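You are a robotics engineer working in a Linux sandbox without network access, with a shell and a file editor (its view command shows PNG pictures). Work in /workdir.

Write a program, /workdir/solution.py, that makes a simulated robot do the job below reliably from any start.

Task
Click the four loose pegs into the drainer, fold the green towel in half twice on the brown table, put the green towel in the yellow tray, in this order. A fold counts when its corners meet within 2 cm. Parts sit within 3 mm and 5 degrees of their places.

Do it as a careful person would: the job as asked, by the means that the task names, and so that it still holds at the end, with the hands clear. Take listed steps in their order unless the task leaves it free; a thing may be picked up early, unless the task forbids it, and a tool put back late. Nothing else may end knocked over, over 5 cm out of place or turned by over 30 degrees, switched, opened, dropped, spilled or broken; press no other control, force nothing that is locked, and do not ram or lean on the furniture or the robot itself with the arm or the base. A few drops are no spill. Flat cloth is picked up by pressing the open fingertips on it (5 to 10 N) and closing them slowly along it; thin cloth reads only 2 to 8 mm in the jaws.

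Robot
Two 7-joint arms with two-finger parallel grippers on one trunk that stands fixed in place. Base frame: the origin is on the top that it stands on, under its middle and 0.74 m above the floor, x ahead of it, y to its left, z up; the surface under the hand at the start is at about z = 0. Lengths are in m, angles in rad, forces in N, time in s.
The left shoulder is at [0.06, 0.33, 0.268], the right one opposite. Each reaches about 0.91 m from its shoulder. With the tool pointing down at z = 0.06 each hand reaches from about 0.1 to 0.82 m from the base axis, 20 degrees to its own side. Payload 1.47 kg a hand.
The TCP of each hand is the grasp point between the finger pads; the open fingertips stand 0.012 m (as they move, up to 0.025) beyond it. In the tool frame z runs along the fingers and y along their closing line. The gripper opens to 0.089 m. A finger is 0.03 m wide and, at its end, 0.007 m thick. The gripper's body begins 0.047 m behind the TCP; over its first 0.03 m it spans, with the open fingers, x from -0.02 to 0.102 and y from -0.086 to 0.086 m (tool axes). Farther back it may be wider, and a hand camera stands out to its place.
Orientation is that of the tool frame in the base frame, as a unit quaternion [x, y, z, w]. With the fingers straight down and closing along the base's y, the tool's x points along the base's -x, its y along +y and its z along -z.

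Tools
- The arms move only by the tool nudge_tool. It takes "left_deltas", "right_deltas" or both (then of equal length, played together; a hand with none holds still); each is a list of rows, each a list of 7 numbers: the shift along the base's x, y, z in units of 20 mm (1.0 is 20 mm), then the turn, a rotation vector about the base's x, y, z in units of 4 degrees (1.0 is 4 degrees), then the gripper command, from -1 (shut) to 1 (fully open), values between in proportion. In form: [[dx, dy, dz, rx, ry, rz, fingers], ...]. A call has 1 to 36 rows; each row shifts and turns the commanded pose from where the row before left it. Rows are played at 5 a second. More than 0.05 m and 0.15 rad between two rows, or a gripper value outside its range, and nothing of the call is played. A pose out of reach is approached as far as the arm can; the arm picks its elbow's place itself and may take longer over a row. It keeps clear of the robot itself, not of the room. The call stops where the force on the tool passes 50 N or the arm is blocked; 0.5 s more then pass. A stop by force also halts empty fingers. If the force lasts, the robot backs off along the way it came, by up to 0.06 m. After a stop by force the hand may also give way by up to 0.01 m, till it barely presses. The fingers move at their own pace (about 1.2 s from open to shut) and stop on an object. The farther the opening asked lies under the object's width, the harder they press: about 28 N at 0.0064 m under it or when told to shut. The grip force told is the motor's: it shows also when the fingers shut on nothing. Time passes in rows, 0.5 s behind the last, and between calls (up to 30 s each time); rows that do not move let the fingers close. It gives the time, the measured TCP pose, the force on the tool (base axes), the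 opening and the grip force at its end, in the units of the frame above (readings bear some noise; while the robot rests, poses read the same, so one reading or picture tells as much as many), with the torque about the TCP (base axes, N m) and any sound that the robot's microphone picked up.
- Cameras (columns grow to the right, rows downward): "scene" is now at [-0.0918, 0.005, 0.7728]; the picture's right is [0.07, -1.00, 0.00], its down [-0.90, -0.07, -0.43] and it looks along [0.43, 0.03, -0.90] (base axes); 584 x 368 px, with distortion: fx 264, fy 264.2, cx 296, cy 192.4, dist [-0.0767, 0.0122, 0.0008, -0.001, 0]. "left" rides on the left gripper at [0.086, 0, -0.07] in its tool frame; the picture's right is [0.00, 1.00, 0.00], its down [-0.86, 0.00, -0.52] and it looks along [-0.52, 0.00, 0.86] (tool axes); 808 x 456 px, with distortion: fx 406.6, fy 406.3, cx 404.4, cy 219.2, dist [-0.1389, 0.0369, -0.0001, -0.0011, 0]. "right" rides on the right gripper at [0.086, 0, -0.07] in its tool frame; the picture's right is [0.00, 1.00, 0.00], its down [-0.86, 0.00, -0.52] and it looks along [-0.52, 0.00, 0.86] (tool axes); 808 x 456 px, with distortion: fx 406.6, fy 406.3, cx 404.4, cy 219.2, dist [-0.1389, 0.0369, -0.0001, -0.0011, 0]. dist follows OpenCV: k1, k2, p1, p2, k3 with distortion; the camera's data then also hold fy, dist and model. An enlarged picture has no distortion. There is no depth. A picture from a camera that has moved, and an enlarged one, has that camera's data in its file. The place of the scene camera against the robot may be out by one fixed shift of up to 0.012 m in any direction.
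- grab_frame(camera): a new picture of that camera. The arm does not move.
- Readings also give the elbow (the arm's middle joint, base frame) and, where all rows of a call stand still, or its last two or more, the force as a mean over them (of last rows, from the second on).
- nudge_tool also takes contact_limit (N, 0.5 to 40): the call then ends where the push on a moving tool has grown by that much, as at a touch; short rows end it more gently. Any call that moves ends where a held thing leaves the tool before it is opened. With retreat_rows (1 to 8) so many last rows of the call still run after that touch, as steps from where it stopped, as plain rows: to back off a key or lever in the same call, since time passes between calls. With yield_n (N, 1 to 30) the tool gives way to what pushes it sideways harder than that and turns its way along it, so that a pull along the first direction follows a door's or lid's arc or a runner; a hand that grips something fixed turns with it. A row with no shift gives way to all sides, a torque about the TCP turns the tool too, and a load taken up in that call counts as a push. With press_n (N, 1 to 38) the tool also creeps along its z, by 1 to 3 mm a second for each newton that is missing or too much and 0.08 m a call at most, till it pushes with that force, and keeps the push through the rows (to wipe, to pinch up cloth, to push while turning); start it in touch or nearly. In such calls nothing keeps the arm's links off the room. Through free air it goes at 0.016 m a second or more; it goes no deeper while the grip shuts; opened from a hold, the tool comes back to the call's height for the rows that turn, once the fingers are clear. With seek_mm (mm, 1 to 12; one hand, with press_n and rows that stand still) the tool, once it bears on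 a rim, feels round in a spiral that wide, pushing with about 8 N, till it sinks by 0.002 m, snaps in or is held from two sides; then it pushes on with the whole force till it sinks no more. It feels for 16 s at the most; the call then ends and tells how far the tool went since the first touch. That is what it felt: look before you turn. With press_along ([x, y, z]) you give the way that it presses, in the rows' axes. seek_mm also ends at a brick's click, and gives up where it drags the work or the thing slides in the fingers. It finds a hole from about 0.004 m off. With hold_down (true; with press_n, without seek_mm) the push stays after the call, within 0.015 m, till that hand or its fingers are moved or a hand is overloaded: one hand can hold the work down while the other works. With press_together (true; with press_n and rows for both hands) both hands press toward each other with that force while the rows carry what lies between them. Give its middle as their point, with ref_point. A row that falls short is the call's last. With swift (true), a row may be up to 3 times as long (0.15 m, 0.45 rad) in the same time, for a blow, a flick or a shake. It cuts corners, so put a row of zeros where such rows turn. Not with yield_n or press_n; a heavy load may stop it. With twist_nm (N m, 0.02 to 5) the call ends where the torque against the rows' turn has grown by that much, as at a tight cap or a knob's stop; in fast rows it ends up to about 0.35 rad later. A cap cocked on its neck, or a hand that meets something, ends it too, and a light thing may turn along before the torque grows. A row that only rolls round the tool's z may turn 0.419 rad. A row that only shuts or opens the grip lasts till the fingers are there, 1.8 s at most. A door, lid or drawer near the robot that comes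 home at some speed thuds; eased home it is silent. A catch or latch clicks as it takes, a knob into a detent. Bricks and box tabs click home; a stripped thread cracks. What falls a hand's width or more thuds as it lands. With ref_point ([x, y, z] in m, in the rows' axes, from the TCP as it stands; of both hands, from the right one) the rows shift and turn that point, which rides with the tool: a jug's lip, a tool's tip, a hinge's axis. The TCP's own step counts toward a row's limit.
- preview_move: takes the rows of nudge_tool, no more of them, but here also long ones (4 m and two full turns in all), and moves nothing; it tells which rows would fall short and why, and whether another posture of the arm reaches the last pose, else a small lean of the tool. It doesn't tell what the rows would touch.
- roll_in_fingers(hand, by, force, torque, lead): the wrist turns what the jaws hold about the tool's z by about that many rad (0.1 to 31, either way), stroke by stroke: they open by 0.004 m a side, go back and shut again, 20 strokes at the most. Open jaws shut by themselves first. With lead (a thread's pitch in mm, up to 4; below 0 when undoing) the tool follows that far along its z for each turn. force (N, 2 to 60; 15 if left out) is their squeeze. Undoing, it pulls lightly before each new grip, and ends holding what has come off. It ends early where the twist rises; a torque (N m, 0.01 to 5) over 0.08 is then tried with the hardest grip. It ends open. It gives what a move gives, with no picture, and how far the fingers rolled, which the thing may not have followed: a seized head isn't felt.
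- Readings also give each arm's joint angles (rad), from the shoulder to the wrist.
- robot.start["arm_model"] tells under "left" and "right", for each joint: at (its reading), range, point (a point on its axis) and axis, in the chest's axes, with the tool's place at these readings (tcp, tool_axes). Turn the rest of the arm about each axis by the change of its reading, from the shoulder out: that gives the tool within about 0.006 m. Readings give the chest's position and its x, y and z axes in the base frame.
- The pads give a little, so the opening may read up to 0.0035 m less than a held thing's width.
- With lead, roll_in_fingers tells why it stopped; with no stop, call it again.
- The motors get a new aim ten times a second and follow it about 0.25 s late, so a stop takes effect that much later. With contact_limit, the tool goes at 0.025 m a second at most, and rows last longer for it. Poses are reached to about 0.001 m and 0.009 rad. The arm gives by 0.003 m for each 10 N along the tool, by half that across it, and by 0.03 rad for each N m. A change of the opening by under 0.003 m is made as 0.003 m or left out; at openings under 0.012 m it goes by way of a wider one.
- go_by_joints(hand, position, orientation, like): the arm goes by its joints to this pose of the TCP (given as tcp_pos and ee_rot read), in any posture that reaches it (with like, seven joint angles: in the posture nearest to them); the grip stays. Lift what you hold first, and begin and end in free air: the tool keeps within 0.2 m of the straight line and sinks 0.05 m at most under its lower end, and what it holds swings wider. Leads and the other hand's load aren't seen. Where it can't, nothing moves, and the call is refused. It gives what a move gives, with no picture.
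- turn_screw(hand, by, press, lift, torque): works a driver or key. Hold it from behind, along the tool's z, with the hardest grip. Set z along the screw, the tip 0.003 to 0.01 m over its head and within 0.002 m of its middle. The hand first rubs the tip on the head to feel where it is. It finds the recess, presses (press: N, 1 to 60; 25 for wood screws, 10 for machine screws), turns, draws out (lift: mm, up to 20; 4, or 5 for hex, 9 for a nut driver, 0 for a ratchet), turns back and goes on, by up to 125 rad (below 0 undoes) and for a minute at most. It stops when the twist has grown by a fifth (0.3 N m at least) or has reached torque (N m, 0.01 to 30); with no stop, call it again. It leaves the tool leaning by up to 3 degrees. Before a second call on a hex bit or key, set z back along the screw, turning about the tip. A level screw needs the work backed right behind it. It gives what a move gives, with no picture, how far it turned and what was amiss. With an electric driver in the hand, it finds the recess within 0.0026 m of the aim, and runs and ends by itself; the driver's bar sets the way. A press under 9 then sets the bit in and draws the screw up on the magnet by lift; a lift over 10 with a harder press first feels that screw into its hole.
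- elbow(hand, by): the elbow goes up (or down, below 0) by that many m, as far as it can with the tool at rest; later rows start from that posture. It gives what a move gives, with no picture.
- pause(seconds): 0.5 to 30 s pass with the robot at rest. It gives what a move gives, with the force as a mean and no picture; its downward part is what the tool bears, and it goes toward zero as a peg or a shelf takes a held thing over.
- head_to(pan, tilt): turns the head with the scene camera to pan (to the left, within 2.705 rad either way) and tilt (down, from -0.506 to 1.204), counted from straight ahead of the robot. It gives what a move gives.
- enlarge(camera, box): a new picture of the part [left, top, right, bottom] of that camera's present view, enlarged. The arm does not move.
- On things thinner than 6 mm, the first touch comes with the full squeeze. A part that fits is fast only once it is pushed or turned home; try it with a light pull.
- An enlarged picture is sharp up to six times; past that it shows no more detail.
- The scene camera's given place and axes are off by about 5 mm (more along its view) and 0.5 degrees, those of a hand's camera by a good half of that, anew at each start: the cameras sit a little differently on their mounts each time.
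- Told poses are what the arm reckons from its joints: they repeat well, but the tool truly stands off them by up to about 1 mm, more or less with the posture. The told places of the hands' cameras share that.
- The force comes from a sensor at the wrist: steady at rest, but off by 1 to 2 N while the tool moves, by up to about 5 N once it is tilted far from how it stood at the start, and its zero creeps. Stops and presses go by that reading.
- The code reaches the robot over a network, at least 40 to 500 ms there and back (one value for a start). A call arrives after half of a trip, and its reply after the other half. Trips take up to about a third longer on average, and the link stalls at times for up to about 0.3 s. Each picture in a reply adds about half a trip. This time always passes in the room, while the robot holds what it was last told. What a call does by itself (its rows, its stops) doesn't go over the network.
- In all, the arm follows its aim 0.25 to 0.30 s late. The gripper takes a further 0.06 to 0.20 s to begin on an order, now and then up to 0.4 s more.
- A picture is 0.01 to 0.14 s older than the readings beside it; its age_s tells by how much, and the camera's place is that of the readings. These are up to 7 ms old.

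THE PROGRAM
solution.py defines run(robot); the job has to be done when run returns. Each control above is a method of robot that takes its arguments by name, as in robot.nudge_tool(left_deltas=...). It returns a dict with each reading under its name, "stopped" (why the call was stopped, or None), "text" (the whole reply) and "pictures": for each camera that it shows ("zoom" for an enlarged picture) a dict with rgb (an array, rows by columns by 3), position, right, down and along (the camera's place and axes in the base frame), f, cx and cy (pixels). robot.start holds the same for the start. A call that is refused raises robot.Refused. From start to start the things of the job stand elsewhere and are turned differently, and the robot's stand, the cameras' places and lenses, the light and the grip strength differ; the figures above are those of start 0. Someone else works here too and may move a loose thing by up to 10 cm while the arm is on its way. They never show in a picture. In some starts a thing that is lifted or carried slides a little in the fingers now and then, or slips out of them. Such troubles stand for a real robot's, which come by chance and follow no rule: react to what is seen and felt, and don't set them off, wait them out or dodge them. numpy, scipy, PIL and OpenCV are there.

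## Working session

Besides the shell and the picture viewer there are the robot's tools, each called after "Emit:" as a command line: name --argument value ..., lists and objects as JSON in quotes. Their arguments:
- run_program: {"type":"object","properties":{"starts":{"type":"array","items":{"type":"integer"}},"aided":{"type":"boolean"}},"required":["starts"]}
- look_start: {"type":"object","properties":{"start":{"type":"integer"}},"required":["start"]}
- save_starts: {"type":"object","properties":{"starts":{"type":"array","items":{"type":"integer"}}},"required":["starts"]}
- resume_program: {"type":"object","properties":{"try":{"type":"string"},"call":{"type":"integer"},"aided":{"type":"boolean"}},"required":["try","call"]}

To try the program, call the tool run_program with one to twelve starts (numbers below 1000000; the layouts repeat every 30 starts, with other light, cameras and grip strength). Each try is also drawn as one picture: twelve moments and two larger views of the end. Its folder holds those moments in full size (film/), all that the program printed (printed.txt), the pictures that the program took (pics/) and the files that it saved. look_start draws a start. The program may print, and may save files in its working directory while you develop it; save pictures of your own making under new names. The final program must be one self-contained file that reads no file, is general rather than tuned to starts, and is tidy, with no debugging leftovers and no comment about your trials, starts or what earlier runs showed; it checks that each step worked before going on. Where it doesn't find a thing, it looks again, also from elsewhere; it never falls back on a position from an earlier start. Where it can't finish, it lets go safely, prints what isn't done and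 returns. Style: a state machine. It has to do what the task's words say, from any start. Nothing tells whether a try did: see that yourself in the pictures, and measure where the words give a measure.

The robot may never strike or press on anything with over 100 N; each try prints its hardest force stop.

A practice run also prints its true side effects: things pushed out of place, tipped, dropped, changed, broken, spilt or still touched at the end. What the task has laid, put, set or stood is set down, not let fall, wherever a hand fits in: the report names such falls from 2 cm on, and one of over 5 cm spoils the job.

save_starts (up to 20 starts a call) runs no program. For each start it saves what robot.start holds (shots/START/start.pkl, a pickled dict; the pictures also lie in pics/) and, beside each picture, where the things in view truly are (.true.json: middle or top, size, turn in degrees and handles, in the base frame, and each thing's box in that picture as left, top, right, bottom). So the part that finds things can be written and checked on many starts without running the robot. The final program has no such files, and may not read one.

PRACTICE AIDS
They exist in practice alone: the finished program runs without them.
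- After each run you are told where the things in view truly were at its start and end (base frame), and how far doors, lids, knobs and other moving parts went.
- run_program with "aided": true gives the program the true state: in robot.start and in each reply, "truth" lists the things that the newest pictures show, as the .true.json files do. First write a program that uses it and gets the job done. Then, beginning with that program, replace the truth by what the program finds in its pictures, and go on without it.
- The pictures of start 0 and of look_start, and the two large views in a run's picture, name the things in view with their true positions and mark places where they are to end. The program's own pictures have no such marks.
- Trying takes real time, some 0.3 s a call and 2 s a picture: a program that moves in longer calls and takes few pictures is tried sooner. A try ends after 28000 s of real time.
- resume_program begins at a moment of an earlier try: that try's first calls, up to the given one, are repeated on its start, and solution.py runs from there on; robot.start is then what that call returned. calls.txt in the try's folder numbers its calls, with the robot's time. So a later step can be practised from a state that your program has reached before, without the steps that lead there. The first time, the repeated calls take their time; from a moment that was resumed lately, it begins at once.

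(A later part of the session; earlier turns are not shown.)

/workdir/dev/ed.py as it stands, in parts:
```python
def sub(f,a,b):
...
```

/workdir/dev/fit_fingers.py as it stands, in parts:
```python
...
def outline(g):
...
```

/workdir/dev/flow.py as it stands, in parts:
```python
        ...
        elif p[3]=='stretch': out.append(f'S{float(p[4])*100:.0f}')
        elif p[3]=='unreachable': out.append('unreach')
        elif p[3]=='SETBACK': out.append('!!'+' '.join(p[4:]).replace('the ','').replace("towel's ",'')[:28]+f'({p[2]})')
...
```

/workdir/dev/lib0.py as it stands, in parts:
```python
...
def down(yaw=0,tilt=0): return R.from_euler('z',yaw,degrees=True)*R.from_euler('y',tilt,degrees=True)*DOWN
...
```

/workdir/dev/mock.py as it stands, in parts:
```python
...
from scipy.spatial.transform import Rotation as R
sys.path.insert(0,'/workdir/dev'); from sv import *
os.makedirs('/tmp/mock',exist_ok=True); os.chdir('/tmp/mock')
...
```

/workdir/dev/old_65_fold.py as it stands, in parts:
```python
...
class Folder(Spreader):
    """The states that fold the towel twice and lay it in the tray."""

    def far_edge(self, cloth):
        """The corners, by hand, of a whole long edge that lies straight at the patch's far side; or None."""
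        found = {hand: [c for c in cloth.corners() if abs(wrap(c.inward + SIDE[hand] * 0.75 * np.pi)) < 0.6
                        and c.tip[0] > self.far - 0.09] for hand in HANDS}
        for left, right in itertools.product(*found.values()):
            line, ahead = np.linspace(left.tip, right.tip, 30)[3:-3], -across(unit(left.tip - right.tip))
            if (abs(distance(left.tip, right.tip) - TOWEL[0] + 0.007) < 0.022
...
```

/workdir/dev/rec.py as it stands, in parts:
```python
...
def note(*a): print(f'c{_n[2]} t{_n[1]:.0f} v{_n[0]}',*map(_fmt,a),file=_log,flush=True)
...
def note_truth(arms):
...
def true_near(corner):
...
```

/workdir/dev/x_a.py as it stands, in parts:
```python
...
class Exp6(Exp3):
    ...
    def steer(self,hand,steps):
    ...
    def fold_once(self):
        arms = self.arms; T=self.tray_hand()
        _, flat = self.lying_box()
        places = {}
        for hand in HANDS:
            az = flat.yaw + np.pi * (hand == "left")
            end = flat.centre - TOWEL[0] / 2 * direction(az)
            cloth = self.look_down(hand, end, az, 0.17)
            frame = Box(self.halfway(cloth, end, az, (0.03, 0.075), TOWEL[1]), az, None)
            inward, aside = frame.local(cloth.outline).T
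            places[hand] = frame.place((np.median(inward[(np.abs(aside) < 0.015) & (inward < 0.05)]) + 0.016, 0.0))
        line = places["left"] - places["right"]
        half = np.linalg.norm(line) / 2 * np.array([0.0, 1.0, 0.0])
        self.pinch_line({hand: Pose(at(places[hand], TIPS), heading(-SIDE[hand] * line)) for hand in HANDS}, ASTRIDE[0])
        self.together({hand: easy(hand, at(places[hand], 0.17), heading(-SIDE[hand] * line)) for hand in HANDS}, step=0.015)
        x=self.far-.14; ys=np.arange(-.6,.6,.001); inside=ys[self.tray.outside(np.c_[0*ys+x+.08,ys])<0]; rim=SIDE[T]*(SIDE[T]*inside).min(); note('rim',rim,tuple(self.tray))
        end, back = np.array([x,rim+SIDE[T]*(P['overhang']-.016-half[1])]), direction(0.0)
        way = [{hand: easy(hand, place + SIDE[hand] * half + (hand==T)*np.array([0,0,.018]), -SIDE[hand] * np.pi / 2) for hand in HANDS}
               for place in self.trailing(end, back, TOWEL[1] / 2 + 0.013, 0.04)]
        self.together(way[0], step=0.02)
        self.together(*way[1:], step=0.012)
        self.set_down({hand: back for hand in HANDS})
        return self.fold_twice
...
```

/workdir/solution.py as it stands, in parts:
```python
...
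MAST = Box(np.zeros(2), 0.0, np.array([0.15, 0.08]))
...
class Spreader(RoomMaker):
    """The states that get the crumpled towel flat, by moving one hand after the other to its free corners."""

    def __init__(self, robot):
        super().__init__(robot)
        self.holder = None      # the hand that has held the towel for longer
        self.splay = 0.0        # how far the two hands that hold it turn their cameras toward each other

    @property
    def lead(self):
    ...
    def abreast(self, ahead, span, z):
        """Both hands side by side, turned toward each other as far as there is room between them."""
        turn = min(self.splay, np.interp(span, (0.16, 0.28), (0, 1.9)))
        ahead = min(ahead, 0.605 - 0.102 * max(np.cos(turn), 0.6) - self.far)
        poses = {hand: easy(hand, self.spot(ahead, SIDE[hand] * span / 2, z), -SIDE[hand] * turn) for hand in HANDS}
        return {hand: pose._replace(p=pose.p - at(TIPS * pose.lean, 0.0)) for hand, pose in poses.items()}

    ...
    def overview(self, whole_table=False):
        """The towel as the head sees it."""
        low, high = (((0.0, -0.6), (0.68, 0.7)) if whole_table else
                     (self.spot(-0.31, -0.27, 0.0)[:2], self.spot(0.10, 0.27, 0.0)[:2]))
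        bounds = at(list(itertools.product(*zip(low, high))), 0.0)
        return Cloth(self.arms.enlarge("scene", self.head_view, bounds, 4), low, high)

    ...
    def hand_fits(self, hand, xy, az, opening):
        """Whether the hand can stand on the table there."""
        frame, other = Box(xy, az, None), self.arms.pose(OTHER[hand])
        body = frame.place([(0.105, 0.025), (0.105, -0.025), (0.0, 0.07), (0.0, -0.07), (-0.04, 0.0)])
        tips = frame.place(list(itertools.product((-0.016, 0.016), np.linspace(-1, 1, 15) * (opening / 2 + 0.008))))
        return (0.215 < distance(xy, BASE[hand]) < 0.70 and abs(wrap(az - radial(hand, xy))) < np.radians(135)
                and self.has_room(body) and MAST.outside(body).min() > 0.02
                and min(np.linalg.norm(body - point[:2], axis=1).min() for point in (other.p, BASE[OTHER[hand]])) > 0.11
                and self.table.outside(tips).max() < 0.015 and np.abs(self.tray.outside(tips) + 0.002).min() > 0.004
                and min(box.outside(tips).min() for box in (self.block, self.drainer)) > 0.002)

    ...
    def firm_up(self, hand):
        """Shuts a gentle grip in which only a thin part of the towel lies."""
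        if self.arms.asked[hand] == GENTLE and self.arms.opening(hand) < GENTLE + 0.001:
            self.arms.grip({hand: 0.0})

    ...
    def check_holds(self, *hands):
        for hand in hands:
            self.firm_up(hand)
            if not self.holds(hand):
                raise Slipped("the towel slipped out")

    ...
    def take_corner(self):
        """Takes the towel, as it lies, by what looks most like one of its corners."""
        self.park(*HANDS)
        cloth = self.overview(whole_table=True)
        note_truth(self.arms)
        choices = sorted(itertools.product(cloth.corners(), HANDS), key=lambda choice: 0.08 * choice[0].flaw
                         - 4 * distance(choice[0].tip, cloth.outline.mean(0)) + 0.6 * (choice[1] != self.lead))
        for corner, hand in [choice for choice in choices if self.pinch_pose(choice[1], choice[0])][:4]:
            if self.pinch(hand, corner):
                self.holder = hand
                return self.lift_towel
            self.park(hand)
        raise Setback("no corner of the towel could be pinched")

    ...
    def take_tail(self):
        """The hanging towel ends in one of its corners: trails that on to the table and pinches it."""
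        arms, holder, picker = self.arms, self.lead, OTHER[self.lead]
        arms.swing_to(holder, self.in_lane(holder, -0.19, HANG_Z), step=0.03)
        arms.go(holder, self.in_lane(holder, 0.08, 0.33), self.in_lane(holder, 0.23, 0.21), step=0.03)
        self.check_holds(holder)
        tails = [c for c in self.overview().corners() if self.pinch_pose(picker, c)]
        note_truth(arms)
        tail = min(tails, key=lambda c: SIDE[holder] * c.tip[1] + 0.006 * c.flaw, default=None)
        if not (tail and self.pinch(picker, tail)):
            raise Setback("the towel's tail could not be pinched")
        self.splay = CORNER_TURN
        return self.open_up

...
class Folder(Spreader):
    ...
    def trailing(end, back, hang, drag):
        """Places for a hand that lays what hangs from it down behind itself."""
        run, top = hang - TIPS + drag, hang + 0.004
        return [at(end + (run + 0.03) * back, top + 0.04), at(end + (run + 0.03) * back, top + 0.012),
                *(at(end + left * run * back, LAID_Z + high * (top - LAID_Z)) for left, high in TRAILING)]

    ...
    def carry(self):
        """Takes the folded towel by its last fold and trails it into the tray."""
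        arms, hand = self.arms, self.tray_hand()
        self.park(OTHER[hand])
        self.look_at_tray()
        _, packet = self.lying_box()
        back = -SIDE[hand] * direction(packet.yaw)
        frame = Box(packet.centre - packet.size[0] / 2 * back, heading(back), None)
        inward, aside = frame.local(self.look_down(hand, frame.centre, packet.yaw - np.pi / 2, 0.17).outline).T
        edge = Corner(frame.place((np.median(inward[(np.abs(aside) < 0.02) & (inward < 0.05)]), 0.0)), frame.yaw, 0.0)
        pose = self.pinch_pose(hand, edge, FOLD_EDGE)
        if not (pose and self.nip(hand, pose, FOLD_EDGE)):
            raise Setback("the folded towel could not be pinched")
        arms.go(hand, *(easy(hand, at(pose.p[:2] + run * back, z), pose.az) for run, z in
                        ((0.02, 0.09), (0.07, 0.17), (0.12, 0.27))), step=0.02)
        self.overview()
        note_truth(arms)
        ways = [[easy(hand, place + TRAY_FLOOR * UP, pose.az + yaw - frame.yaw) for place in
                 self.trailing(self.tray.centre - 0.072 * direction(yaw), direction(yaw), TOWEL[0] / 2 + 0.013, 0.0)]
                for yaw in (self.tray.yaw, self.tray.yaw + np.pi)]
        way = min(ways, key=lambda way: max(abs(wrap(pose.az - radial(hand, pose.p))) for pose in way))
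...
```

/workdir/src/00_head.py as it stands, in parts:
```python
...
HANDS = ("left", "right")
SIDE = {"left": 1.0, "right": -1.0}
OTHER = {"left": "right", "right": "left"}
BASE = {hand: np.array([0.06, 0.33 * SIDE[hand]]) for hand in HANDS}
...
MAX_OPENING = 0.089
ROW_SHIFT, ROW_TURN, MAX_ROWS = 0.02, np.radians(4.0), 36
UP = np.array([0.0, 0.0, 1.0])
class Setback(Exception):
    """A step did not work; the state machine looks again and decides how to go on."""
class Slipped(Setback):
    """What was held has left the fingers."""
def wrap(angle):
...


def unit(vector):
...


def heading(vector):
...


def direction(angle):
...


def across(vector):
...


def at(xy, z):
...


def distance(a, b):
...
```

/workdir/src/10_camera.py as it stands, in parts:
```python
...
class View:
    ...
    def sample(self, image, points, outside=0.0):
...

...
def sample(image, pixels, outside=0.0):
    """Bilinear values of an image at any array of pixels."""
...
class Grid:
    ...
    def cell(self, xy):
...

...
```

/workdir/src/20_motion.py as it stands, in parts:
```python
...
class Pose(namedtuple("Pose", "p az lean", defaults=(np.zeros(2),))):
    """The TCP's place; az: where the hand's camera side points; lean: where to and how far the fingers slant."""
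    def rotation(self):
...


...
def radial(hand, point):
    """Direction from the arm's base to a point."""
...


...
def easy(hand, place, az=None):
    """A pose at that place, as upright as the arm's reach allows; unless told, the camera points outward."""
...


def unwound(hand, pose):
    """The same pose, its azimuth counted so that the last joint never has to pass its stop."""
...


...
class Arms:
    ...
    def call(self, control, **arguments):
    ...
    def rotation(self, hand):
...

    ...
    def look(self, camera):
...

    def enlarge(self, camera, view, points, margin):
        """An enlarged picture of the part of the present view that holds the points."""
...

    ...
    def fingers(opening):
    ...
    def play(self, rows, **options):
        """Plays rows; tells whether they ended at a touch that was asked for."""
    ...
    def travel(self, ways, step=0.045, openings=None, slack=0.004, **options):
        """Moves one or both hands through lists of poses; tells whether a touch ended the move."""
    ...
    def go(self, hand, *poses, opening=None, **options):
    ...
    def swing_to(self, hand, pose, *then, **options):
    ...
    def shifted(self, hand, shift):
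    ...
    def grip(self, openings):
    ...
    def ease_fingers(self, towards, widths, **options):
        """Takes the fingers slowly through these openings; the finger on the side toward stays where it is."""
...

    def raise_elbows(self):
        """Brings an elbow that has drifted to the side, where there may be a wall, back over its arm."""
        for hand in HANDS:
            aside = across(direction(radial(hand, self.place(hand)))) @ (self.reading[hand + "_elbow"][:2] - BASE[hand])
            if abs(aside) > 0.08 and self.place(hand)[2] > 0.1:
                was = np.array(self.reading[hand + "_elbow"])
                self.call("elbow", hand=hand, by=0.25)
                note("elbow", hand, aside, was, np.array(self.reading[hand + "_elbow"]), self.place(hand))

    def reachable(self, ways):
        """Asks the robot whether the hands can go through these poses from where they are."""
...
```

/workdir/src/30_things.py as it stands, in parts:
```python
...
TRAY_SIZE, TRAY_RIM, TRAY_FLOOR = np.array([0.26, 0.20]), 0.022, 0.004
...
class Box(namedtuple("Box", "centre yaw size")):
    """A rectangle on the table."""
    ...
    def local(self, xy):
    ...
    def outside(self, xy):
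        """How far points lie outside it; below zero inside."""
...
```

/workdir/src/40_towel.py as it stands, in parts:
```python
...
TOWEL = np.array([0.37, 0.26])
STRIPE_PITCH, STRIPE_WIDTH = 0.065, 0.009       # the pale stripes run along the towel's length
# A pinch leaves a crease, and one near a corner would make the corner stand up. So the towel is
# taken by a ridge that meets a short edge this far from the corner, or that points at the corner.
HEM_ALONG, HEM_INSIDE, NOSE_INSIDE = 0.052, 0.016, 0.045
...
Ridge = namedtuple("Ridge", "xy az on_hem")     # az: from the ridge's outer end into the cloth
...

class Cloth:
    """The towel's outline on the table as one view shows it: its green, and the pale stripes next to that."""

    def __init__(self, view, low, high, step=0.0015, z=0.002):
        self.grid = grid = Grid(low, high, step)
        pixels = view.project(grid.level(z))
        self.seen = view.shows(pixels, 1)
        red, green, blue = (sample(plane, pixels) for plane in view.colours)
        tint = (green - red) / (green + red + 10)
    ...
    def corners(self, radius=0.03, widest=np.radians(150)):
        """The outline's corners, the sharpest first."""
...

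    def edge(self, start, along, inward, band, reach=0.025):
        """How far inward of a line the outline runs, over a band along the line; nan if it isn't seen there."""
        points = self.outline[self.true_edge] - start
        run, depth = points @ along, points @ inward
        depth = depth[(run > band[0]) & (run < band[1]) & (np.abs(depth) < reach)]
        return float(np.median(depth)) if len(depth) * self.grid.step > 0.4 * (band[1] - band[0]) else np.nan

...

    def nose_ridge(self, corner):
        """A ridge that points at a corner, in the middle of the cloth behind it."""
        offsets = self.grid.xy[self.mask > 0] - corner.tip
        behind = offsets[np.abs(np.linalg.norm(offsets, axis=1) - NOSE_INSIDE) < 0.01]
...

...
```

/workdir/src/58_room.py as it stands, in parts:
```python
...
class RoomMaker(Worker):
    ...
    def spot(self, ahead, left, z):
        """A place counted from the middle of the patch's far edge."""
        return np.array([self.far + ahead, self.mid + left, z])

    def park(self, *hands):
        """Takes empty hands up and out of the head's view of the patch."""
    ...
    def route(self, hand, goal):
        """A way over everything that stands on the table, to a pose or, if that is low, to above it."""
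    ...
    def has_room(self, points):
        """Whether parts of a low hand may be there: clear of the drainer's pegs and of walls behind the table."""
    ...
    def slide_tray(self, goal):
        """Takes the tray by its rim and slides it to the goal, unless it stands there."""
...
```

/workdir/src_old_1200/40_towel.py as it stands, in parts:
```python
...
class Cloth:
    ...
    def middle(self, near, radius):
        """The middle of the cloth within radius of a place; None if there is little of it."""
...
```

View /workdir/view/a.png

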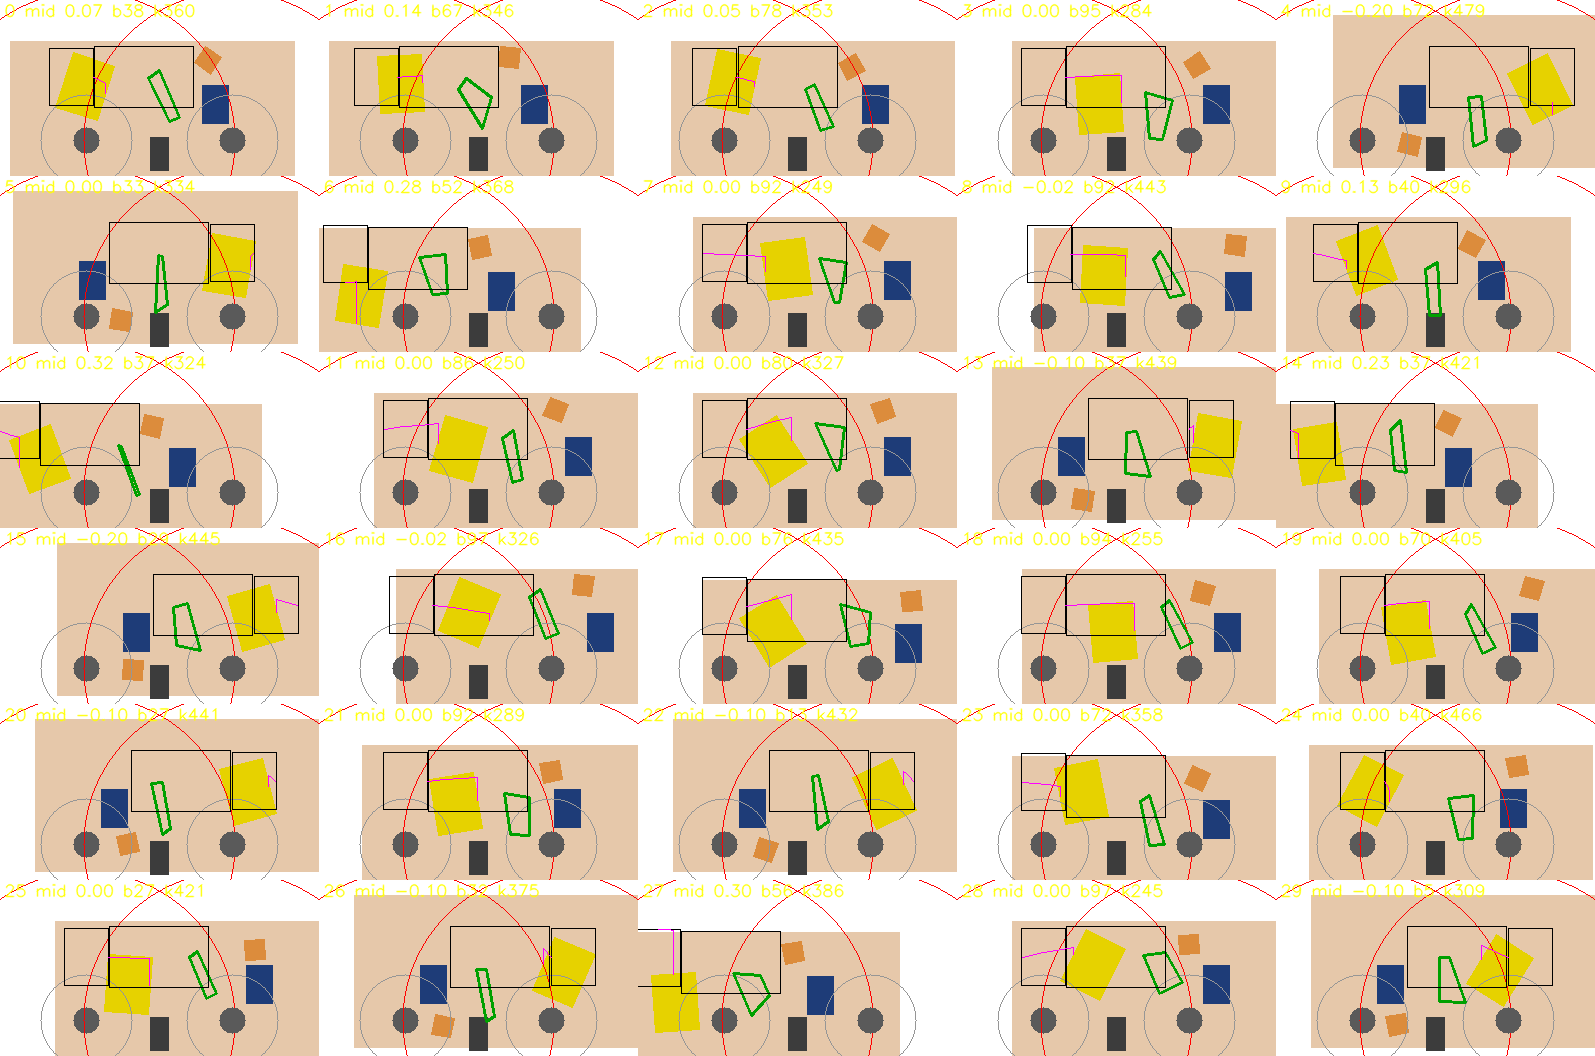

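```bash
cd /workdir; python - <<'EOF'
import sys; sys.path.insert(0,'dev')
from ed import *
f='src/40_towel.py'
s=open(f).read()
a=s.index('    def edge(self'); 
s=s[:a]+'''    def far_edge(self):
        """The straight edge that faces away from the robot, as a Box that points left; no length if there is none."""
        rows = self.mask.any(1)
        far = np.stack([np.where(self.mask, self.grid.xy[..., 0], -1.0).max(1), self.grid.xy[:, 0, 1]], 1)[rows]
        yaws = np.radians(np.arange(68, 112.1, 0.5))
        depths = across(direction(yaws)) @ far.T
        on_edge = np.abs(depths - np.median(depths, 1, keepdims=True)) < 0.005
        points = far[on_edge[on_edge.sum(1).argmax()]]
        if len(points) < 10:
            return Box(far.mean(0), np.pi / 2, np.zeros(2))
        frame = Box(points.mean(0), np.pi / 2 - np.arctan(np.polyfit(points[:, 1], points[:, 0], 1)[0]), None)
        runs, depths = frame.local(self.outline).T
        runs = runs[depths < 0.09]
        return Box(frame.place(((runs.min() + runs.max()) / 2, 0.0)), frame.yaw,
                   np.array([np.ptp(runs), len(points) * self.grid.step / np.sin(frame.yaw)]))

    def edge(self, start, along, inward, band, reach=0.025):
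        """How far inward of a line the outline runs, over a band along the line; nan if it isn't seen there."""
        points = self.outline[self.true_edge] - start
        run, depth = points @ along, points @ inward
        depth = depth[(run > band[0]) & (run < band[1]) & (np.abs(depth) < reach)]
        return float(np.median(depth)) if len(depth) * self.grid.step > 0.4 * (band[1] - band[0]) else np.nan

    def profile(self, image, start, along, inward, runs, depths):
        """For each run along a line: a map's mean over the depths inward of it."""
        places = start + np.asarray(runs)[:, None, None] * along + np.asarray(depths)[:, None] * inward
        return sample(image.astype(np.float32), self.grid.cell(places)).mean(1)

    def stripe(self, start, along, inward, low, high):
        """How far along a short edge a stripe meets it, between low and high; nan if none does."""
        runs = np.arange(low, high, 0.001)
        pale = ndimage.uniform_filter1d(self.profile(self.stripes, start, along, inward, runs,
                                                     np.linspace(0.006, 0.036, 11)), 5)
        band = (np.abs(runs - runs[pale.argmax()]) < STRIPE_WIDTH) & (pale > 0.5 * pale.max())
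        return float(runs[band].mean()) if pale.max() > 0.6 else np.nan

    def hem_ridge(self, corner):
        """The ridge on a corner's short edge, if that lies flat and free up to its first stripe; else None."""
        index = np.linalg.norm(self.outline - corner.tip, axis=1).argmin()
        runs = np.arange(-0.04, 0.09, 0.001)
        for way in (1, -1):
            points = self.outline[(index + way * np.arange(1 + len(self.outline) // 2)) % len(self.outline)]
            away = np.maximum.accumulate(np.linalg.norm(points - points[0], axis=1))
            part = points[(away > 0.022) & (away < 0.078)]
            if len(part) < 10:
                continue
            _, spreads, (along, _) = np.linalg.svd(part - part.mean(0), full_matrices=False)
            along = along * np.sign(along @ (part[-1] - points[0]))
            inward = across(along) * np.sign(across(along) @ direction(corner.inward))
            start = part.mean(0) + along * ((points[0] - part.mean(0)) @ along)
            stripe = self.stripe(start, along, inward, 0.03, 0.084)
            between = (runs > stripe - 0.045) & (runs < stripe - 0.012)
            pale, covered = (self.profile(image, start, along, inward, runs, np.linspace(low, 0.038, 9))
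                             for image, low in ((self.stripes, 0.006), (self.mask, 0.028)))
            if (between.any() and spreads[1] / np.sqrt(len(part)) < 0.002 and pale[between].mean() < 0.2
                    and covered[between].min() > 0.5):
                long_edge = stripe_side(runs[covered > 0.5][0] + FRINGE + STRIPE_PITCH, stripe) - STRIPE_PITCH
                return Ridge(start + (long_edge + HEM_ALONG) * along + HEM_INSIDE * inward, heading(inward), True)
        return None

'''+s[s.index('    def nose_ridge'):]
s=s.replace('''class Cloth:''','''def stripe_side(guess, middle):
    """The place nearest to a guess that lies within the stripe with that middle."""
    return np.clip(guess, middle - STRIPE_WIDTH / 2, middle + STRIPE_WIDTH / 2)


class Cloth:''')
s=s.replace('''# A pinch leaves''','''FRINGE = 0.0025                                 # the towel looks this much larger all round
# A pinch leaves''')
open(f,'w').write(s)
EOF
cat > src/60_spread.py <<'EOF'
# ---------------------------------------------------------------- the job: spreading the towel
TIPS = 0.025                # the shut fingertips stand this far below the TCP
HOVER_Z, HANG_Z = 0.12, 0.475
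ASTRIDE = 0.044             # the opening from which a ridge is pinched up
GENTLE = 0.007              # the opening that holds a bunch of layers without knotting them
# Trailing the towel from both hands: ahead of the patch's far edge, and above the height where it touches down.
SPREADING = ((0.09, 0.02), (0.0, -0.03), (-0.13, -0.11), (-0.18, -0.15), (-0.2, -0.18))


class Spreader(RoomMaker):
    """The states that get the crumpled towel flat, by moving one hand after the other to its free corners."""

    def __init__(self, robot):
        super().__init__(robot)
        self.holder = None                              # the hand that took the towel last
        self.facing = dict.fromkeys(HANDS, True)        # whether a hand's camera is on the towel's side of its grip

    def turned(self, hand, turn):
        """The azimuth at which a hand's ridge points toward the other hand, as far as turn allows."""
        return -SIDE[hand] * turn if self.facing[hand] else SIDE[hand] * np.pi / 2

    def abreast(self, ahead, span, z):
        """Both hands side by side, turned toward each other as far as there is room between them."""
        turn = np.interp(span, (0.17, 0.26), (0, np.pi / 2))
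        ahead = min(ahead, 0.52 - self.far)
        poses = {hand: easy(hand, self.spot(ahead, SIDE[hand] * span / 2, z), self.turned(hand, turn)) for hand in HANDS}
        return {hand: pose._replace(p=pose.p - at(TIPS * pose.lean, 0.0)) for hand, pose in poses.items()}

    def together(self, *stages, **options):
        self.arms.raise_elbows()
        return self.arms.travel({hand: [stage[hand] for stage in stages] for hand in HANDS}, **options)

    def span(self):
        return distance(*(self.arms.place(hand) for hand in HANDS))

    def overview(self, whole_table=False):
        """The towel as the head sees it."""
        low, high = (((0.0, -0.6), (0.68, 0.7)) if whole_table else
                     (self.spot(-0.31, -0.29, 0.0)[:2], self.spot(0.10, 0.29, 0.0)[:2]))
        bounds = at(list(itertools.product(*zip(low, high))), 0.0)
        cloth = Cloth(self.arms.enlarge("scene", self.head_view, bounds, 4), low, high)
        note_truth(self.arms)
        return cloth

    def close_look(self, hand, near, reach=0.11, z=0.002):
        return Cloth(self.arms.look(hand), near - reach, near + reach, 0.001, z)

    # pinching
    def hand_fits(self, hand, xy, az, opening):
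        """Whether the hand can stand on the table there."""
        frame, other = Box(xy, az, None), self.arms.pose(OTHER[hand])
        body = frame.place([(0.105, 0.025), (0.105, -0.025), (0.0, 0.07), (0.0, -0.07), (-0.04, 0.0)])
        tips = frame.place(list(itertools.product((-0.016, 0.016), np.linspace(-1, 1, 15) * (opening / 2 + 0.008))))
        return (0.215 < distance(xy, BASE[hand]) < 0.70 and abs(wrap(az - radial(hand, xy))) < np.radians(140)
                and self.has_room(body) and MAST.outside(body).min() > 0.02
                and min(np.linalg.norm(body - point[:2], axis=1).min() for point in (other.p, BASE[OTHER[hand]])) > 0.11
                and self.table.outside(tips).max() < 0.012 and np.abs(self.tray.outside(tips) + 0.002).min() > 0.004
                and min(box.outside(tips).min() for box in (self.block, self.drainer)) > 0.002)

    def ridge_pose(self, hand, ridge):
        """The hand astride a ridge, its camera on the towel's side if there is room; None if it does not fit."""
        return next((Pose(at(ridge.xy, TIPS), az) for az in (ridge.az, ridge.az + np.pi)
                     if self.hand_fits(hand, ridge.xy, az, ASTRIDE)), None)

    def holds(self, hand):
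        return self.arms.asked[hand] < 0.02 and self.arms.opening(hand) > 0.0012

    def firm_up(self, hand):
        """Shuts a gentle grip in which only a thin part of the towel lies."""
        if self.arms.asked[hand] == GENTLE and self.arms.opening(hand) < GENTLE + 0.001:
            self.arms.grip({hand: 0.0})

    def check_holds(self, *hands):
        for hand in hands:
            self.firm_up(hand)
            if not self.holds(hand):
                raise Slipped("the towel slipped out")

    def let_go(self, *hands):
        self.arms.grip({hand: ASTRIDE for hand in hands})

    def touch_down(self, hand, pose, opening):
        self.arms.go(hand, *(pose._replace(p=at(pose.p, z)) for z in (0.08, 0.05)), step=0.03, opening=opening)
        self.arms.go(hand, pose._replace(p=at(pose.p, 0.012)), contact_limit=4, slack=0.02)

    def nip(self, poses, opening=ASTRIDE, gently=False):
        """Presses the open fingertips on the cloth and closes them slowly; tells whether they all hold it.

        Where a hand leans, the finger that it leans toward stays in place and the other one sweeps the table."""
        arms = self.arms
        for hand, pose in poses.items():
            self.touch_down(hand, pose, opening)
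        felt = [arms.place(h)[2] for h in poses]
        arms.ease_fingers({hand: unit(pose.lean) for hand, pose in poses.items()},
                          [*np.arange(opening, 0.0115, -0.004), GENTLE], press_n=10, press_along=[0, 0, -1])
        felt += [arms.opening(h) for h in poses]
        for rise in (0.004, 0.03, 0.04):
            if any(arms.asked[hand] == GENTLE for hand in poses):
                with contextlib.suppress(Slipped):
                    arms.travel({hand: [arms.shifted(hand, rise * UP)] for hand in poses}, step=0.02, slack=0.02)
                felt += [arms.opening(h) for h in poses]
                for hand in poses:
                    self.firm_up(hand) if gently else arms.grip({hand: 0.0})
        note("nipped", list(poses), felt, "w", [arms.opening(h) for h in poses], [arms.place(h) for h in poses])
        return all(self.holds(hand) for hand in poses)

    def pinch(self, hand, cloth, corner):
        """Pinches the towel near a corner after a close look at it, wider after a miss; tells whether it holds."""
        arms = self.arms
        for opening in (ASTRIDE, ASTRIDE + 0.008, ASTRIDE + 0.016):
            pose = self.ridge_pose(hand, cloth.ridge(corner))
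            if pose is None or not arms.reachable({hand: [*self.route(hand, pose), pose]}):
                note("unreachable", hand, pose and tuple(pose), arms.reading["text"][:300])
                break
            way = self.route(hand, pose) if distance(arms.place(hand)[:2], pose.p[:2]) > 0.05 else []
            arms.go(hand, *way, pose._replace(p=at(pose.p, HOVER_Z)), opening=opening)
            cloth = self.close_look(hand, corner.tip)
            near = [c for c in cloth.corners() if distance(c.tip, corner.tip) < 0.045 and abs(wrap(c.inward - corner.inward)) < 1]
            corner = min(near, key=lambda c: distance(c.tip, corner.tip) + 0.01 * c.angle, default=None)
            ridge = corner and cloth.ridge(corner)
            note("corner", hand, corner and tuple(corner), ridge and tuple(ridge), true_near(corner))
            pose = ridge and self.ridge_pose(hand, ridge)
            if pose is None:
                break
            if self.nip({hand: pose}, opening, gently=True):
                self.holder, self.facing[hand] = hand, pose.az == ridge.az
                return True
            self.let_go(hand)
        return False

    # states
    def take_corner(self):
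        """Takes the towel, as it lies, by one of its ends."""
        self.park(*HANDS)
        cloth = self.overview(whole_table=True)
        choices = []
        for corner in cloth.corners():
            ridge = cloth.ridge(corner)
            merit = 4 * distance(corner.tip, cloth.outline.mean(0)) - 0.15 * corner.angle + 0.2 * ridge.on_hem
            choices += [(merit + 3 * SIDE[hand] * self.mid - 0.3 * distance(corner.tip, BASE[hand]), hand, corner)
                        for hand in HANDS if self.ridge_pose(hand, ridge)]
        for _, hand, corner in sorted(choices, key=lambda choice: -choice[0])[:4]:
            if self.pinch(hand, cloth, corner):
                return self.take_tail
            self.park(hand)
        raise Setback("no corner of the towel could be pinched")

    def in_lane(self, hand, along, z):
        """A pose over the lane that crosses the patch toward the hand's own side."""
        place = self.spot(-0.08, along * SIDE[hand], z)
        place[1] = np.clip(place[1], BASE[hand][1] - 0.6, BASE[hand][1] + 0.6)
        return easy(hand, place, self.turned(hand, np.pi / 4))

    def hang_up(self):
        """Lifts the towel by the one hand that holds it, to the start of that hand's lane."""
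        arms, hand = self.arms, self.holder
        self.park(OTHER[hand])
        start, end = arms.pose(hand), self.in_lane(hand, -0.19, HANG_Z)
        arms.go(hand, easy(hand, at(start.p + (end.p - start.p) / 3, max(start.p[2], 0.38)), start.az), step=0.025)
        self.check_holds(hand)
        arms.raise_elbows()
        arms.swing_to(hand, end, step=0.03)

    def take_tail(self):
        """The hanging towel ends in one of its corners: trails that on to the table and pinches it."""
        arms, holder, picker = self.arms, self.holder, OTHER[self.holder]
        self.hang_up()
        for way in (((0.08, 0.33), (0.23, 0.21)), ((0.30, 0.12),)):
            arms.go(holder, *(self.in_lane(holder, *point) for point in way), step=0.03)
            self.check_holds(holder)
            cloth = self.overview()
            tail = min(cloth.corners(), key=lambda c: SIDE[holder] * c.tip[1] + 0.02 * c.angle, default=None)
            if tail and self.pinch(picker, cloth, tail):
                return self.open_up
            self.park(picker)
        raise Setback("the towel's tail could not be pinched")

    def trail(self, span):
        """Lets the towel down from both hands, drawing it toward the robot so that nothing is tucked under."""
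        hang = np.interp(span, (0.17, 0.28), (0.33, 0.22))
        self.together(self.abreast(-0.03, span, hang + 0.07), self.abreast(SPREADING[0][0], span, hang + 0.055), step=0.03)
        self.together(*(self.abreast(ahead, span, hang + rise) for ahead, rise in SPREADING), step=0.022, slack=0.02)

    def open_up(self):
        """Draws the towel taut between both hands and trails it on to the patch."""
        self.together(self.abreast(-0.06, np.clip(self.span(), 0.18, 0.26), 0.33), step=0.03)
        self.together(self.abreast(-0.06, 0.42, 0.33), contact_limit=2)
        note("stretch", self.span(), [self.arms.opening(h) for h in HANDS], self.facing)
        self.check_holds(*HANDS)
        self.arms.look("scene")
        self.trail(self.span() - 0.008)
        self.check_holds(*HANDS)
        edge = self.overview().far_edge()
        note("far edge", tuple(edge), edge.centre[0] - self.far)
        if edge.size[1] > 0.2 and edge.centre[0] > self.far - 0.075 and self.span() > 0.26:
            self.let_go(*HANDS)
            return self.size_up
        return self.take_ear

    def take_ear(self):
        """The hand that has held the towel longer moves to the free corner that shares a long edge with the other's."""
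        picker, held = OTHER[self.holder], self.arms.place(self.holder)[:2]
        self.let_go(picker)
        self.park(picker)
        cloth = self.overview()
        ears = []
        for corner in cloth.corners():
            ridge = cloth.ridge(corner)
            aim = np.cos(ridge.az - heading(held - ridge.xy))
            note("ear", tuple(corner), tuple(ridge), aim, true_near(corner))
            if corner.tip[0] > self.far - 0.1 and aim > 0.7 and self.ridge_pose(picker, ridge):
                ears.append((ridge.on_hem - 5 * abs(distance(corner.tip, held) - 0.35), corner))
        if ears and self.pinch(picker, cloth, max(ears, key=lambda ear: ear[0])[1]):
            return self.open_up
        return self.take_tail
EOF
cat > src/65_fold.py <<'EOF'
# ---------------------------------------------------------------- the job: folding the towel
LAID_Z = 0.036
# From a hanging fold's touch-down to its place: the share of the way that is left, and the share of the height.
TRAILING = ((1.0, 1.0), (0.72, 0.82), (0.42, 0.52), (0.15, 0.16), (0.0, 0.0))
OVERHANG = 0.023            # the once folded towel's end is laid this far over the tray's rim, to be taken by its faces
END_GRIP = 0.05             # where that end is taken, from its corners
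END_OPENING, END_LEAN = 0.036, np.radians(47)
PACKET_OPENING, PACKET_DEPTH, PACKET_LEAN = 0.05, 0.011, np.radians(6)


def trailing(end, back, hang, drag):
    """Places for a hand that lays what hangs from it down behind itself."""
    run, top = hang - TIPS + drag, hang + 0.004
    return [at(end + run * back, top + 0.04), *(at(end + left * run * back, LAID_Z + high * (top - LAID_Z))
                                                for left, high in TRAILING)]


def pad_at(place, az, lean, toward, opening):
    """The pose that has the tip of the lower pad at that place, the fingers slanting toward a direction."""
    back, upper = at(-np.sin(lean) * toward, np.cos(lean)), at(np.cos(lean) * toward, np.sin(lean))
    reach = np.interp(opening, (0.0, 0.045, MAX_OPENING), (TIPS, 0.0215, 0.012))
    return Pose(place + reach * back + opening / 2 * upper, az, lean * toward)


class Folder(Spreader):
    """The states that fold the towel twice and lay it in the tray."""

    def __init__(self, robot):
        super().__init__(robot)
        self.regrips = 0

    def look_down(self, hand, xy, az, z=0.002):
        above = easy(hand, at(xy, 0.17), az)
        self.arms.go(hand, *self.route(hand, above), above, opening=ASTRIDE)
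        return self.close_look(hand, xy, 0.2, z)

    def end_ridges(self, hand, edge):
        """On the towel's short edge at a hand's side: the ridge near the far corner and the one halfway, or None."""
        inward, along = -SIDE[hand] * direction(edge.yaw), across(direction(edge.yaw))
        corner = edge.centre - edge.size[0] / 2 * inward
        cloth = self.look_down(hand, corner + 0.09 * along, heading(inward))
        corner = corner + (cloth.edge(corner, inward, along, (0.03, 0.08)) + FRINGE) * along
        if np.isnan(corner).any():
            return None, None

        def ridge(run):
            inside = cloth.edge(corner, along, inward, (run - 0.02, run + 0.02), 0.035) + HEM_INSIDE
            return None if np.isnan(inside) else Ridge(corner + run * along + inside * inward, heading(inward), True)

        stripe = cloth.stripe(corner + 0.01 * inward, along, inward, TOWEL[1] / 2 - 0.025, TOWEL[1] / 2 + 0.02)
        runs = np.arange(0.03, 0.3, 0.002)
        depth = runs[np.argmin(cloth.profile(cloth.mask, corner, along, inward, runs, (0.04, 0.06, 0.08)) > 0.5)]
        note("end", hand, corner, "stripe", stripe, "depth", depth)
        flat = abs(stripe - TOWEL[1] / 2) < 0.011 and depth > 0.19
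        return ridge(HEM_ALONG), ridge(stripe_side(TOWEL[1] / 2, stripe)) if flat else None

    def nip_ends(self, ridges):
        """Pinches a ridge at each short edge; tells whether the hands had room for it."""
        poses = {hand: ridge and Pose(at(ridge.xy, TIPS), ridge.az) for hand, ridge in ridges.items()}
        if not all(pose and self.hand_fits(hand, pose.p[:2], pose.az, ASTRIDE) for hand, pose in poses.items()):
            return False
        if not self.nip(poses):
            raise Setback("the towel's edges could not be pinched")
        self.facing = dict.fromkeys(HANDS, True)
        return True

    def size_up(self):
        """Looks at how the towel lies, and takes it accordingly."""
        self.park(*HANDS)
        edge = self.overview(whole_table=True).far_edge()
        note("edge", tuple(edge))
        if abs(edge.size[0] - TOWEL[0]) < 0.03 and edge.size[1] > 0.25:
            self.slide_tray(self.tray_aside)
            hems, halves = ({hand: end[k] for hand, end in zip(HANDS, ends)}
                            for ends in [[self.end_ridges(hand, edge) for hand in HANDS]] for k in (0, 1))
            if not (FORCE_REGRIP and not self.regrips) and self.nip_ends(halves):
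                return self.fold_once
            self.regrips += 1
            if self.regrips % 4 and self.nip_ends(hems):
                return self.open_up
        return self.take_corner

    def fold_once(self):
        """Lifts the towel by its middle line and trails it down double, one end on the tray's rim."""
        arms, side = self.arms, SIDE[self.tray_hand]
        half = np.array([0.0, self.span() / 2, 0.0])
        self.together({hand: easy(hand, at(arms.place(hand), 0.17), arms.pose(hand).az) for hand in HANDS}, step=0.015)
        arms.look("left")
        rim = self.tray.centre[1] - side * TRAY_SIZE[1] / 2
        end, back = np.array([self.far - 0.15, rim + side * (OVERHANG - HEM_INSIDE - half[1])]), direction(0.0)
        way = [{hand: easy(hand, place + SIDE[hand] * half + (hand == self.tray_hand) * 0.018 * UP, -SIDE[hand] * np.pi / 2)
                for hand in HANDS} for place in trailing(end, back, TOWEL[1] / 2 + 0.013, 0.05)]
        self.together(way[0], step=0.02)
        self.check_holds(*HANDS)
        arms.look("scene")
        self.together(*way[1:], step=0.012)
        arms.ease_fingers(dict.fromkeys(HANDS, back), np.linspace(0.005, 0.054, 8))
        return self.fold_twice

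    def lying_box(self, size, slack):
        """The rectangle round the folded towel, which must be of that size."""
        self.park(*HANDS)
        box = self.overview().box()
        note("box", tuple(box))
        if np.any(np.abs(box.size - 2 * FRINGE - size) > slack):
            raise Setback("the towel did not fold as it should")
        return box

    def strip_end(self, hand, strip, inward, z):
        """The place on an end of the once folded towel that lies END_GRIP from its corners."""
        along = across(direction(strip.yaw))
        corner = strip.centre - strip.size[0] / 2 * inward - strip.size[1] / 2 * along
        cloth = self.look_down(hand, corner + END_GRIP * along + 0.02 * inward, heading(-along), z)
        corner = corner + (cloth.edge(corner, inward, along, (0.01, 0.05)) + FRINGE + END_GRIP) * along
        place = corner + (cloth.edge(corner, along, inward, (-0.04, 0.015), 0.035) + FRINGE) * inward
        note("strip end", hand, place)
        if np.isnan(place).any():
            raise Setback("the folded towel's end was not found")
        return place

    def fold_twice(self):
        """Takes the end that overhangs the tray's rim by its faces and turns it over on to the other end."""
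        arms, hand = self.arms, self.tray_hand
        strip = self.lying_box(TOWEL * (1, 0.5), (0.025, 0.02))
        toward = -SIDE[hand] * direction(strip.yaw)
        goal = self.strip_end(hand, strip, -toward, 0.003)
        end = self.strip_end(hand, strip, toward, TRAY_RIM + 0.003)
        toward = unit(goal - end)
        az = heading(SIDE[hand] * across(toward))
        runs = np.arange(-0.05, 0.06, 0.0005)
        overhang = runs[self.tray.outside(end + runs[:, None] * toward) < 0].max(initial=-1.0)
        note("overhang", overhang)
        if not 0.004 < overhang < 0.03:
            raise Setback("the towel's end does not lie on the tray's rim")
        start = end + (overhang - 0.006) * toward
        arms.go(hand, *(pad_at(at(start - 0.03 * toward, z), az, END_LEAN, toward, END_OPENING) for z in (0.08, 0.012)),
                step=0.025, opening=END_OPENING)
        arms.go(hand, pad_at(at(start, 0.012), az, END_LEAN, toward, END_OPENING), step=0.008)
        arms.look(hand)
        arms.steer(hand, [(pad_at(at(start + 0.006 * share ** 3 * toward, 0.012 + 0.014 * share), az, END_LEAN, toward, width), width)
                          for share, width in zip(np.linspace(0, 1, 9)[1:], np.linspace(END_OPENING, GENTLE, 9)[1:])])
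        arms.grip({hand: 0.0})
        note("end held", arms.opening(hand))
        arms.look(hand); note_truth(arms)
        self.check_holds(hand)
        stop = goal - 0.026 * toward
        way = [pad_at(at(start + share * (stop - start), z), az, lean * END_LEAN, toward, 0.003) for share, z, lean in
               ((0.05, 0.065, 0.8), (0.2, 0.115, 0.5), (0.4, 0.14, 0.15), (0.55, 0.135, 0.0), (0.8, 0.08, 0.0), (1.0, 0.026, -0.15))]
        arms.go(hand, *way, step=0.015)
        arms.look(hand); note_truth(arms)
        self.check_holds(hand)
        arms.grip({hand: 0.014})
        arms.go(hand, arms.shifted(hand, at(0.03 * toward, 0.0)), arms.shifted(hand, at(0.04 * toward, 0.03)), step=0.008)
        arms.look(hand); note_truth(arms)
        return self.carry

    def carry(self):
        """Takes the folded towel by its last fold and trails it into the tray."""
        arms, hand = self.arms, self.tray_hand
        packet = self.lying_box(TOWEL / 2, (0.025, 0.025))
        self.slide_tray(self.tray_aside)
        back = -SIDE[hand] * direction(packet.yaw)
        fold, az = packet.centre - packet.size[0] / 2 * back, packet.yaw - np.pi / 2
        inside = self.look_down(hand, fold, az).edge(fold, across(back), back, (-0.02, 0.02)) + PACKET_DEPTH
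        if np.isnan(inside) or not self.nip({hand: Pose(at(fold + inside * back, TIPS), az, PACKET_LEAN * back)}, PACKET_OPENING):
            raise Setback("the folded towel could not be pinched")
        arms.go(hand, *(easy(hand, at(fold + run * back, z), az) for run, z in ((0.03, 0.09), (0.08, 0.17), (0.13, 0.25))),
                step=0.02)
        self.check_holds(hand)
        self.overview()
        ahead = direction(wrap(2 * self.tray.yaw) / 2)
        way = [easy(hand, place + TRAY_FLOOR * UP, az + heading(ahead) - heading(back))
               for place in trailing(self.tray.centre - 0.062 * ahead, ahead, TOWEL[0] / 2 + 0.008, 0.05)]
        arms.swing_to(hand, way[0]._replace(p=at(way[0].p, 0.25)), step=0.02)
        arms.go(hand, *way, step=0.012)
        arms.look("scene"); note_truth(arms)
        arms.ease_fingers({hand: ahead}, np.linspace(0.005, 0.04, 6))
        self.park(hand)
        self.look_down(hand, self.tray.centre, radial(hand, self.tray.centre))
        note_truth(arms)
        return self.tidy_up

    def tidy_up(self):
        self.slide_tray(self.tray_home)
        self.park(*HANDS)
        self.overview(whole_table=True)
        return None

    def put_down(self):
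        """After a setback: lays down the towel if it is held, and lets go."""
        for hand in HANDS:
            self.firm_up(hand)
        holding = [hand for hand in HANDS if self.holds(hand)]
        if len(holding) == 2:
            self.trail(min(self.span(), 0.34))
        elif holding:
            self.holder = holding[0]
            self.let_go(OTHER[self.holder])
            self.hang_up()
            self.arms.go(self.holder, *(self.in_lane(self.holder, *point) for point in
                                        ((-0.07, 0.31), (0.17, 0.11), (0.18, 0.06))), step=0.03)
        self.let_go(*HANDS)
        return self.size_up
EOF
python - <<'EOF'
import sys; sys.path.insert(0,'/workdir/dev')
from ed import *
sub('/workdir/src/20_motion.py','''    def raise_elbows(self):''','''    def steer(self, hand, steps):
        """Plays one row for each pair of a pose and an opening."""
        poses = [self.pose(hand)] + [unwound(hand, pose) for pose, _ in steps]
        turns = [self.rotation(hand)] + [pose.rotation() for pose in poses[1:]]
        self.asked[hand] = steps[-1][1]
        with contextlib.suppress(Slipped):
            self.play({hand: [[*((b.p - a.p) / ROW_SHIFT), *((s * r.inv()).as_rotvec() / ROW_TURN), self.fingers(opening)]
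                              for a, b, r, s, (_, opening) in zip(poses, poses[1:], turns, turns[1:], steps)]})

    def raise_elbows(self):''')
EOF
cat > dev/x_cloth.py <<'EOF'
import time as _tm, traceback, base64; _t0=_tm.time()
RESUME=None; FORCE_REGRIP=False
def _plain(v): return ('Box',tuple(v)) if isinstance(v,Box) else v
class Dev(Job,Folder):
    n=0
    def pegs_done(self): return self.make_room
    def dump(self,state):
        d={k:_plain(v) for k,v in self.__dict__.items() if k not in('arms','head_view')}
        with open('states.pkl','ab') as f: _pk.dump(dict(call=_n[2],state=state.__name__,job=d,mount=self.arms.mount,asked=dict(self.arms.asked)),f)
    def restore(self):
        s=_pk.loads(base64.b64decode(RESUME[min(RESUME,key=lambda t:abs(t-self.arms.reading['t']))])); _n[2]=s['call']
        self.__dict__.update({k:Box(*v[1]) if isinstance(v,tuple) and v[0]=='Box' else v for k,v in s['job'].items()})
        self.arms.mount,self.arms.asked=s['mount'],s['asked']; self.n=0
        self.arms.call('pause',seconds=.5); self.head_view=self.arms.look('scene'); return getattr(self,s['state'])
    def go_on(self,state):
        t0=_n[1]
        while state:
            note('state',state.__name__,int(_tm.time()-_t0)); self.dump(state)
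            try: state=state()
            except Setback as s:
                note('SETBACK',s); self.arms.look('scene'); note_truth(self.arms); self.n+=1
                if self.n>3 or self.far is None or state.__name__ in STOP_AT: return
                state=self.put_down
            except Exception: note(traceback.format_exc()); return
            if _n[1]-t0>LIMIT and state and state.__name__ not in('fold_once','fold_twice','carry','tidy_up'): return
    def survey(self):
        nxt=super().survey()
        return self.make_room if self.table.centre[0]>.25 and SKIP_FLIPPED_PEGS else nxt
SKIP_FLIPPED_PEGS=True; LIMIT=420; STOP_AT=('make_room','carry','tidy_up','fold_twice')
def run(robot):
    j=Dev(robot); j.go_on(j.restore() if RESUME else j.begin)
EOF
cat dev/mock.py; cat dev/ed.py
```

```text
# dry run of solution.py on a kinematic mock that replays stored pictures: catches plain bugs
import sys,os,pickle,runpy,numpy as np
from scipy.spatial.transform import Rotation as R
sys.path.insert(0,'/workdir/dev'); from sv import *
os.makedirs('/tmp/mock',exist_ok=True); os.chdir('/tmp/mock')
if os.path.exists('views.pkl'): os.remove('views.pkl')
S=int(sys.argv[1]); SV=surveys().get(S)
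class Robot:
    class Refused(Exception): pass
    def __init__(s): s.start=pickle.load(open(f'/workdir/shots/{S}/start.pkl','rb')); s.r={k:v for k,v in s.start.items() if k!='pictures'}; s.r.update(stopped=None,text='')
    def nudge_tool(s,**k):
        for h in('left','right'):
            for row in k.get(h+'_deltas',[]):
                assert len(row)==7 and np.linalg.norm(row[:3])*.02<=.0501 and np.linalg.norm(row[3:6])*np.radians(4)<=.1501,row
                s.r[h+'_tcp_pos']=list(np.array(s.r[h+'_tcp_pos'])+np.array(row[:3])*.02); s.r[h+'_ee_rot']=list((R.from_rotvec(np.array(row[3:6])*np.radians(4))*R.from_quat(s.r[h+'_ee_rot'])).as_quat())
                s.r[h+'_gripper_width']=max((row[6]+1)/2*.089,.002)
        return dict(s.r)
    def go_by_joints(s,hand,position,orientation,like): s.r[hand+'_tcp_pos']=position; s.r[hand+'_ee_rot']=orientation; return dict(s.r)
    def head_to(s,**k): return dict(s.r)
    def elbow(s,**k): return dict(s.r)
    def pause(s,**k): return dict(s.r)
    def preview_move(s,**k): return dict(stopped=None,text='')
    def grab_frame(s,camera): return dict(pictures={camera:SV['scene'] if camera=='scene' else SV[camera+('_open' if s.r[camera+'_gripper_width']>.05 else '_shut')]})
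    def enlarge(s,camera,box): return dict(pictures=dict(zoom=s.grab_frame(camera)['pictures'][camera]))
runpy.run_path('/workdir/solution.py')['run'](Robot()); print(open('log.txt').read()[-2500:])
def sub(f,a,b):
    f='/workdir/'+f; s=open(f).read(); assert s.count(a)==1,(f,a,s.count(a)); open(f,'w').write(s.replace(a,b))
def between(f,a,b,new):
    f='/workdir/'+f; s=open(f).read(); assert s.count(a)==1,(f,a,s.count(a)); i=s.index(a); j=s.index(b,i) if b else len(s); open(f,'w').write(s[:i]+new+s[j:])Traceback (most recent call last):
  File "<stdin>", line 3, in <module>
  File "/workdir/dev/ed.py", line 2, in sub
    f='/workdir/'+f; s=open(f).read(); assert s.count(a)==1,(f,a,s.count(a)); open(f,'w').write(s.replace(a,b))
                       ~~~~^^^
FileNotFoundError: [Errno 2] No such file or directory: '/workdir//workdir/src/20_motion.py'
```

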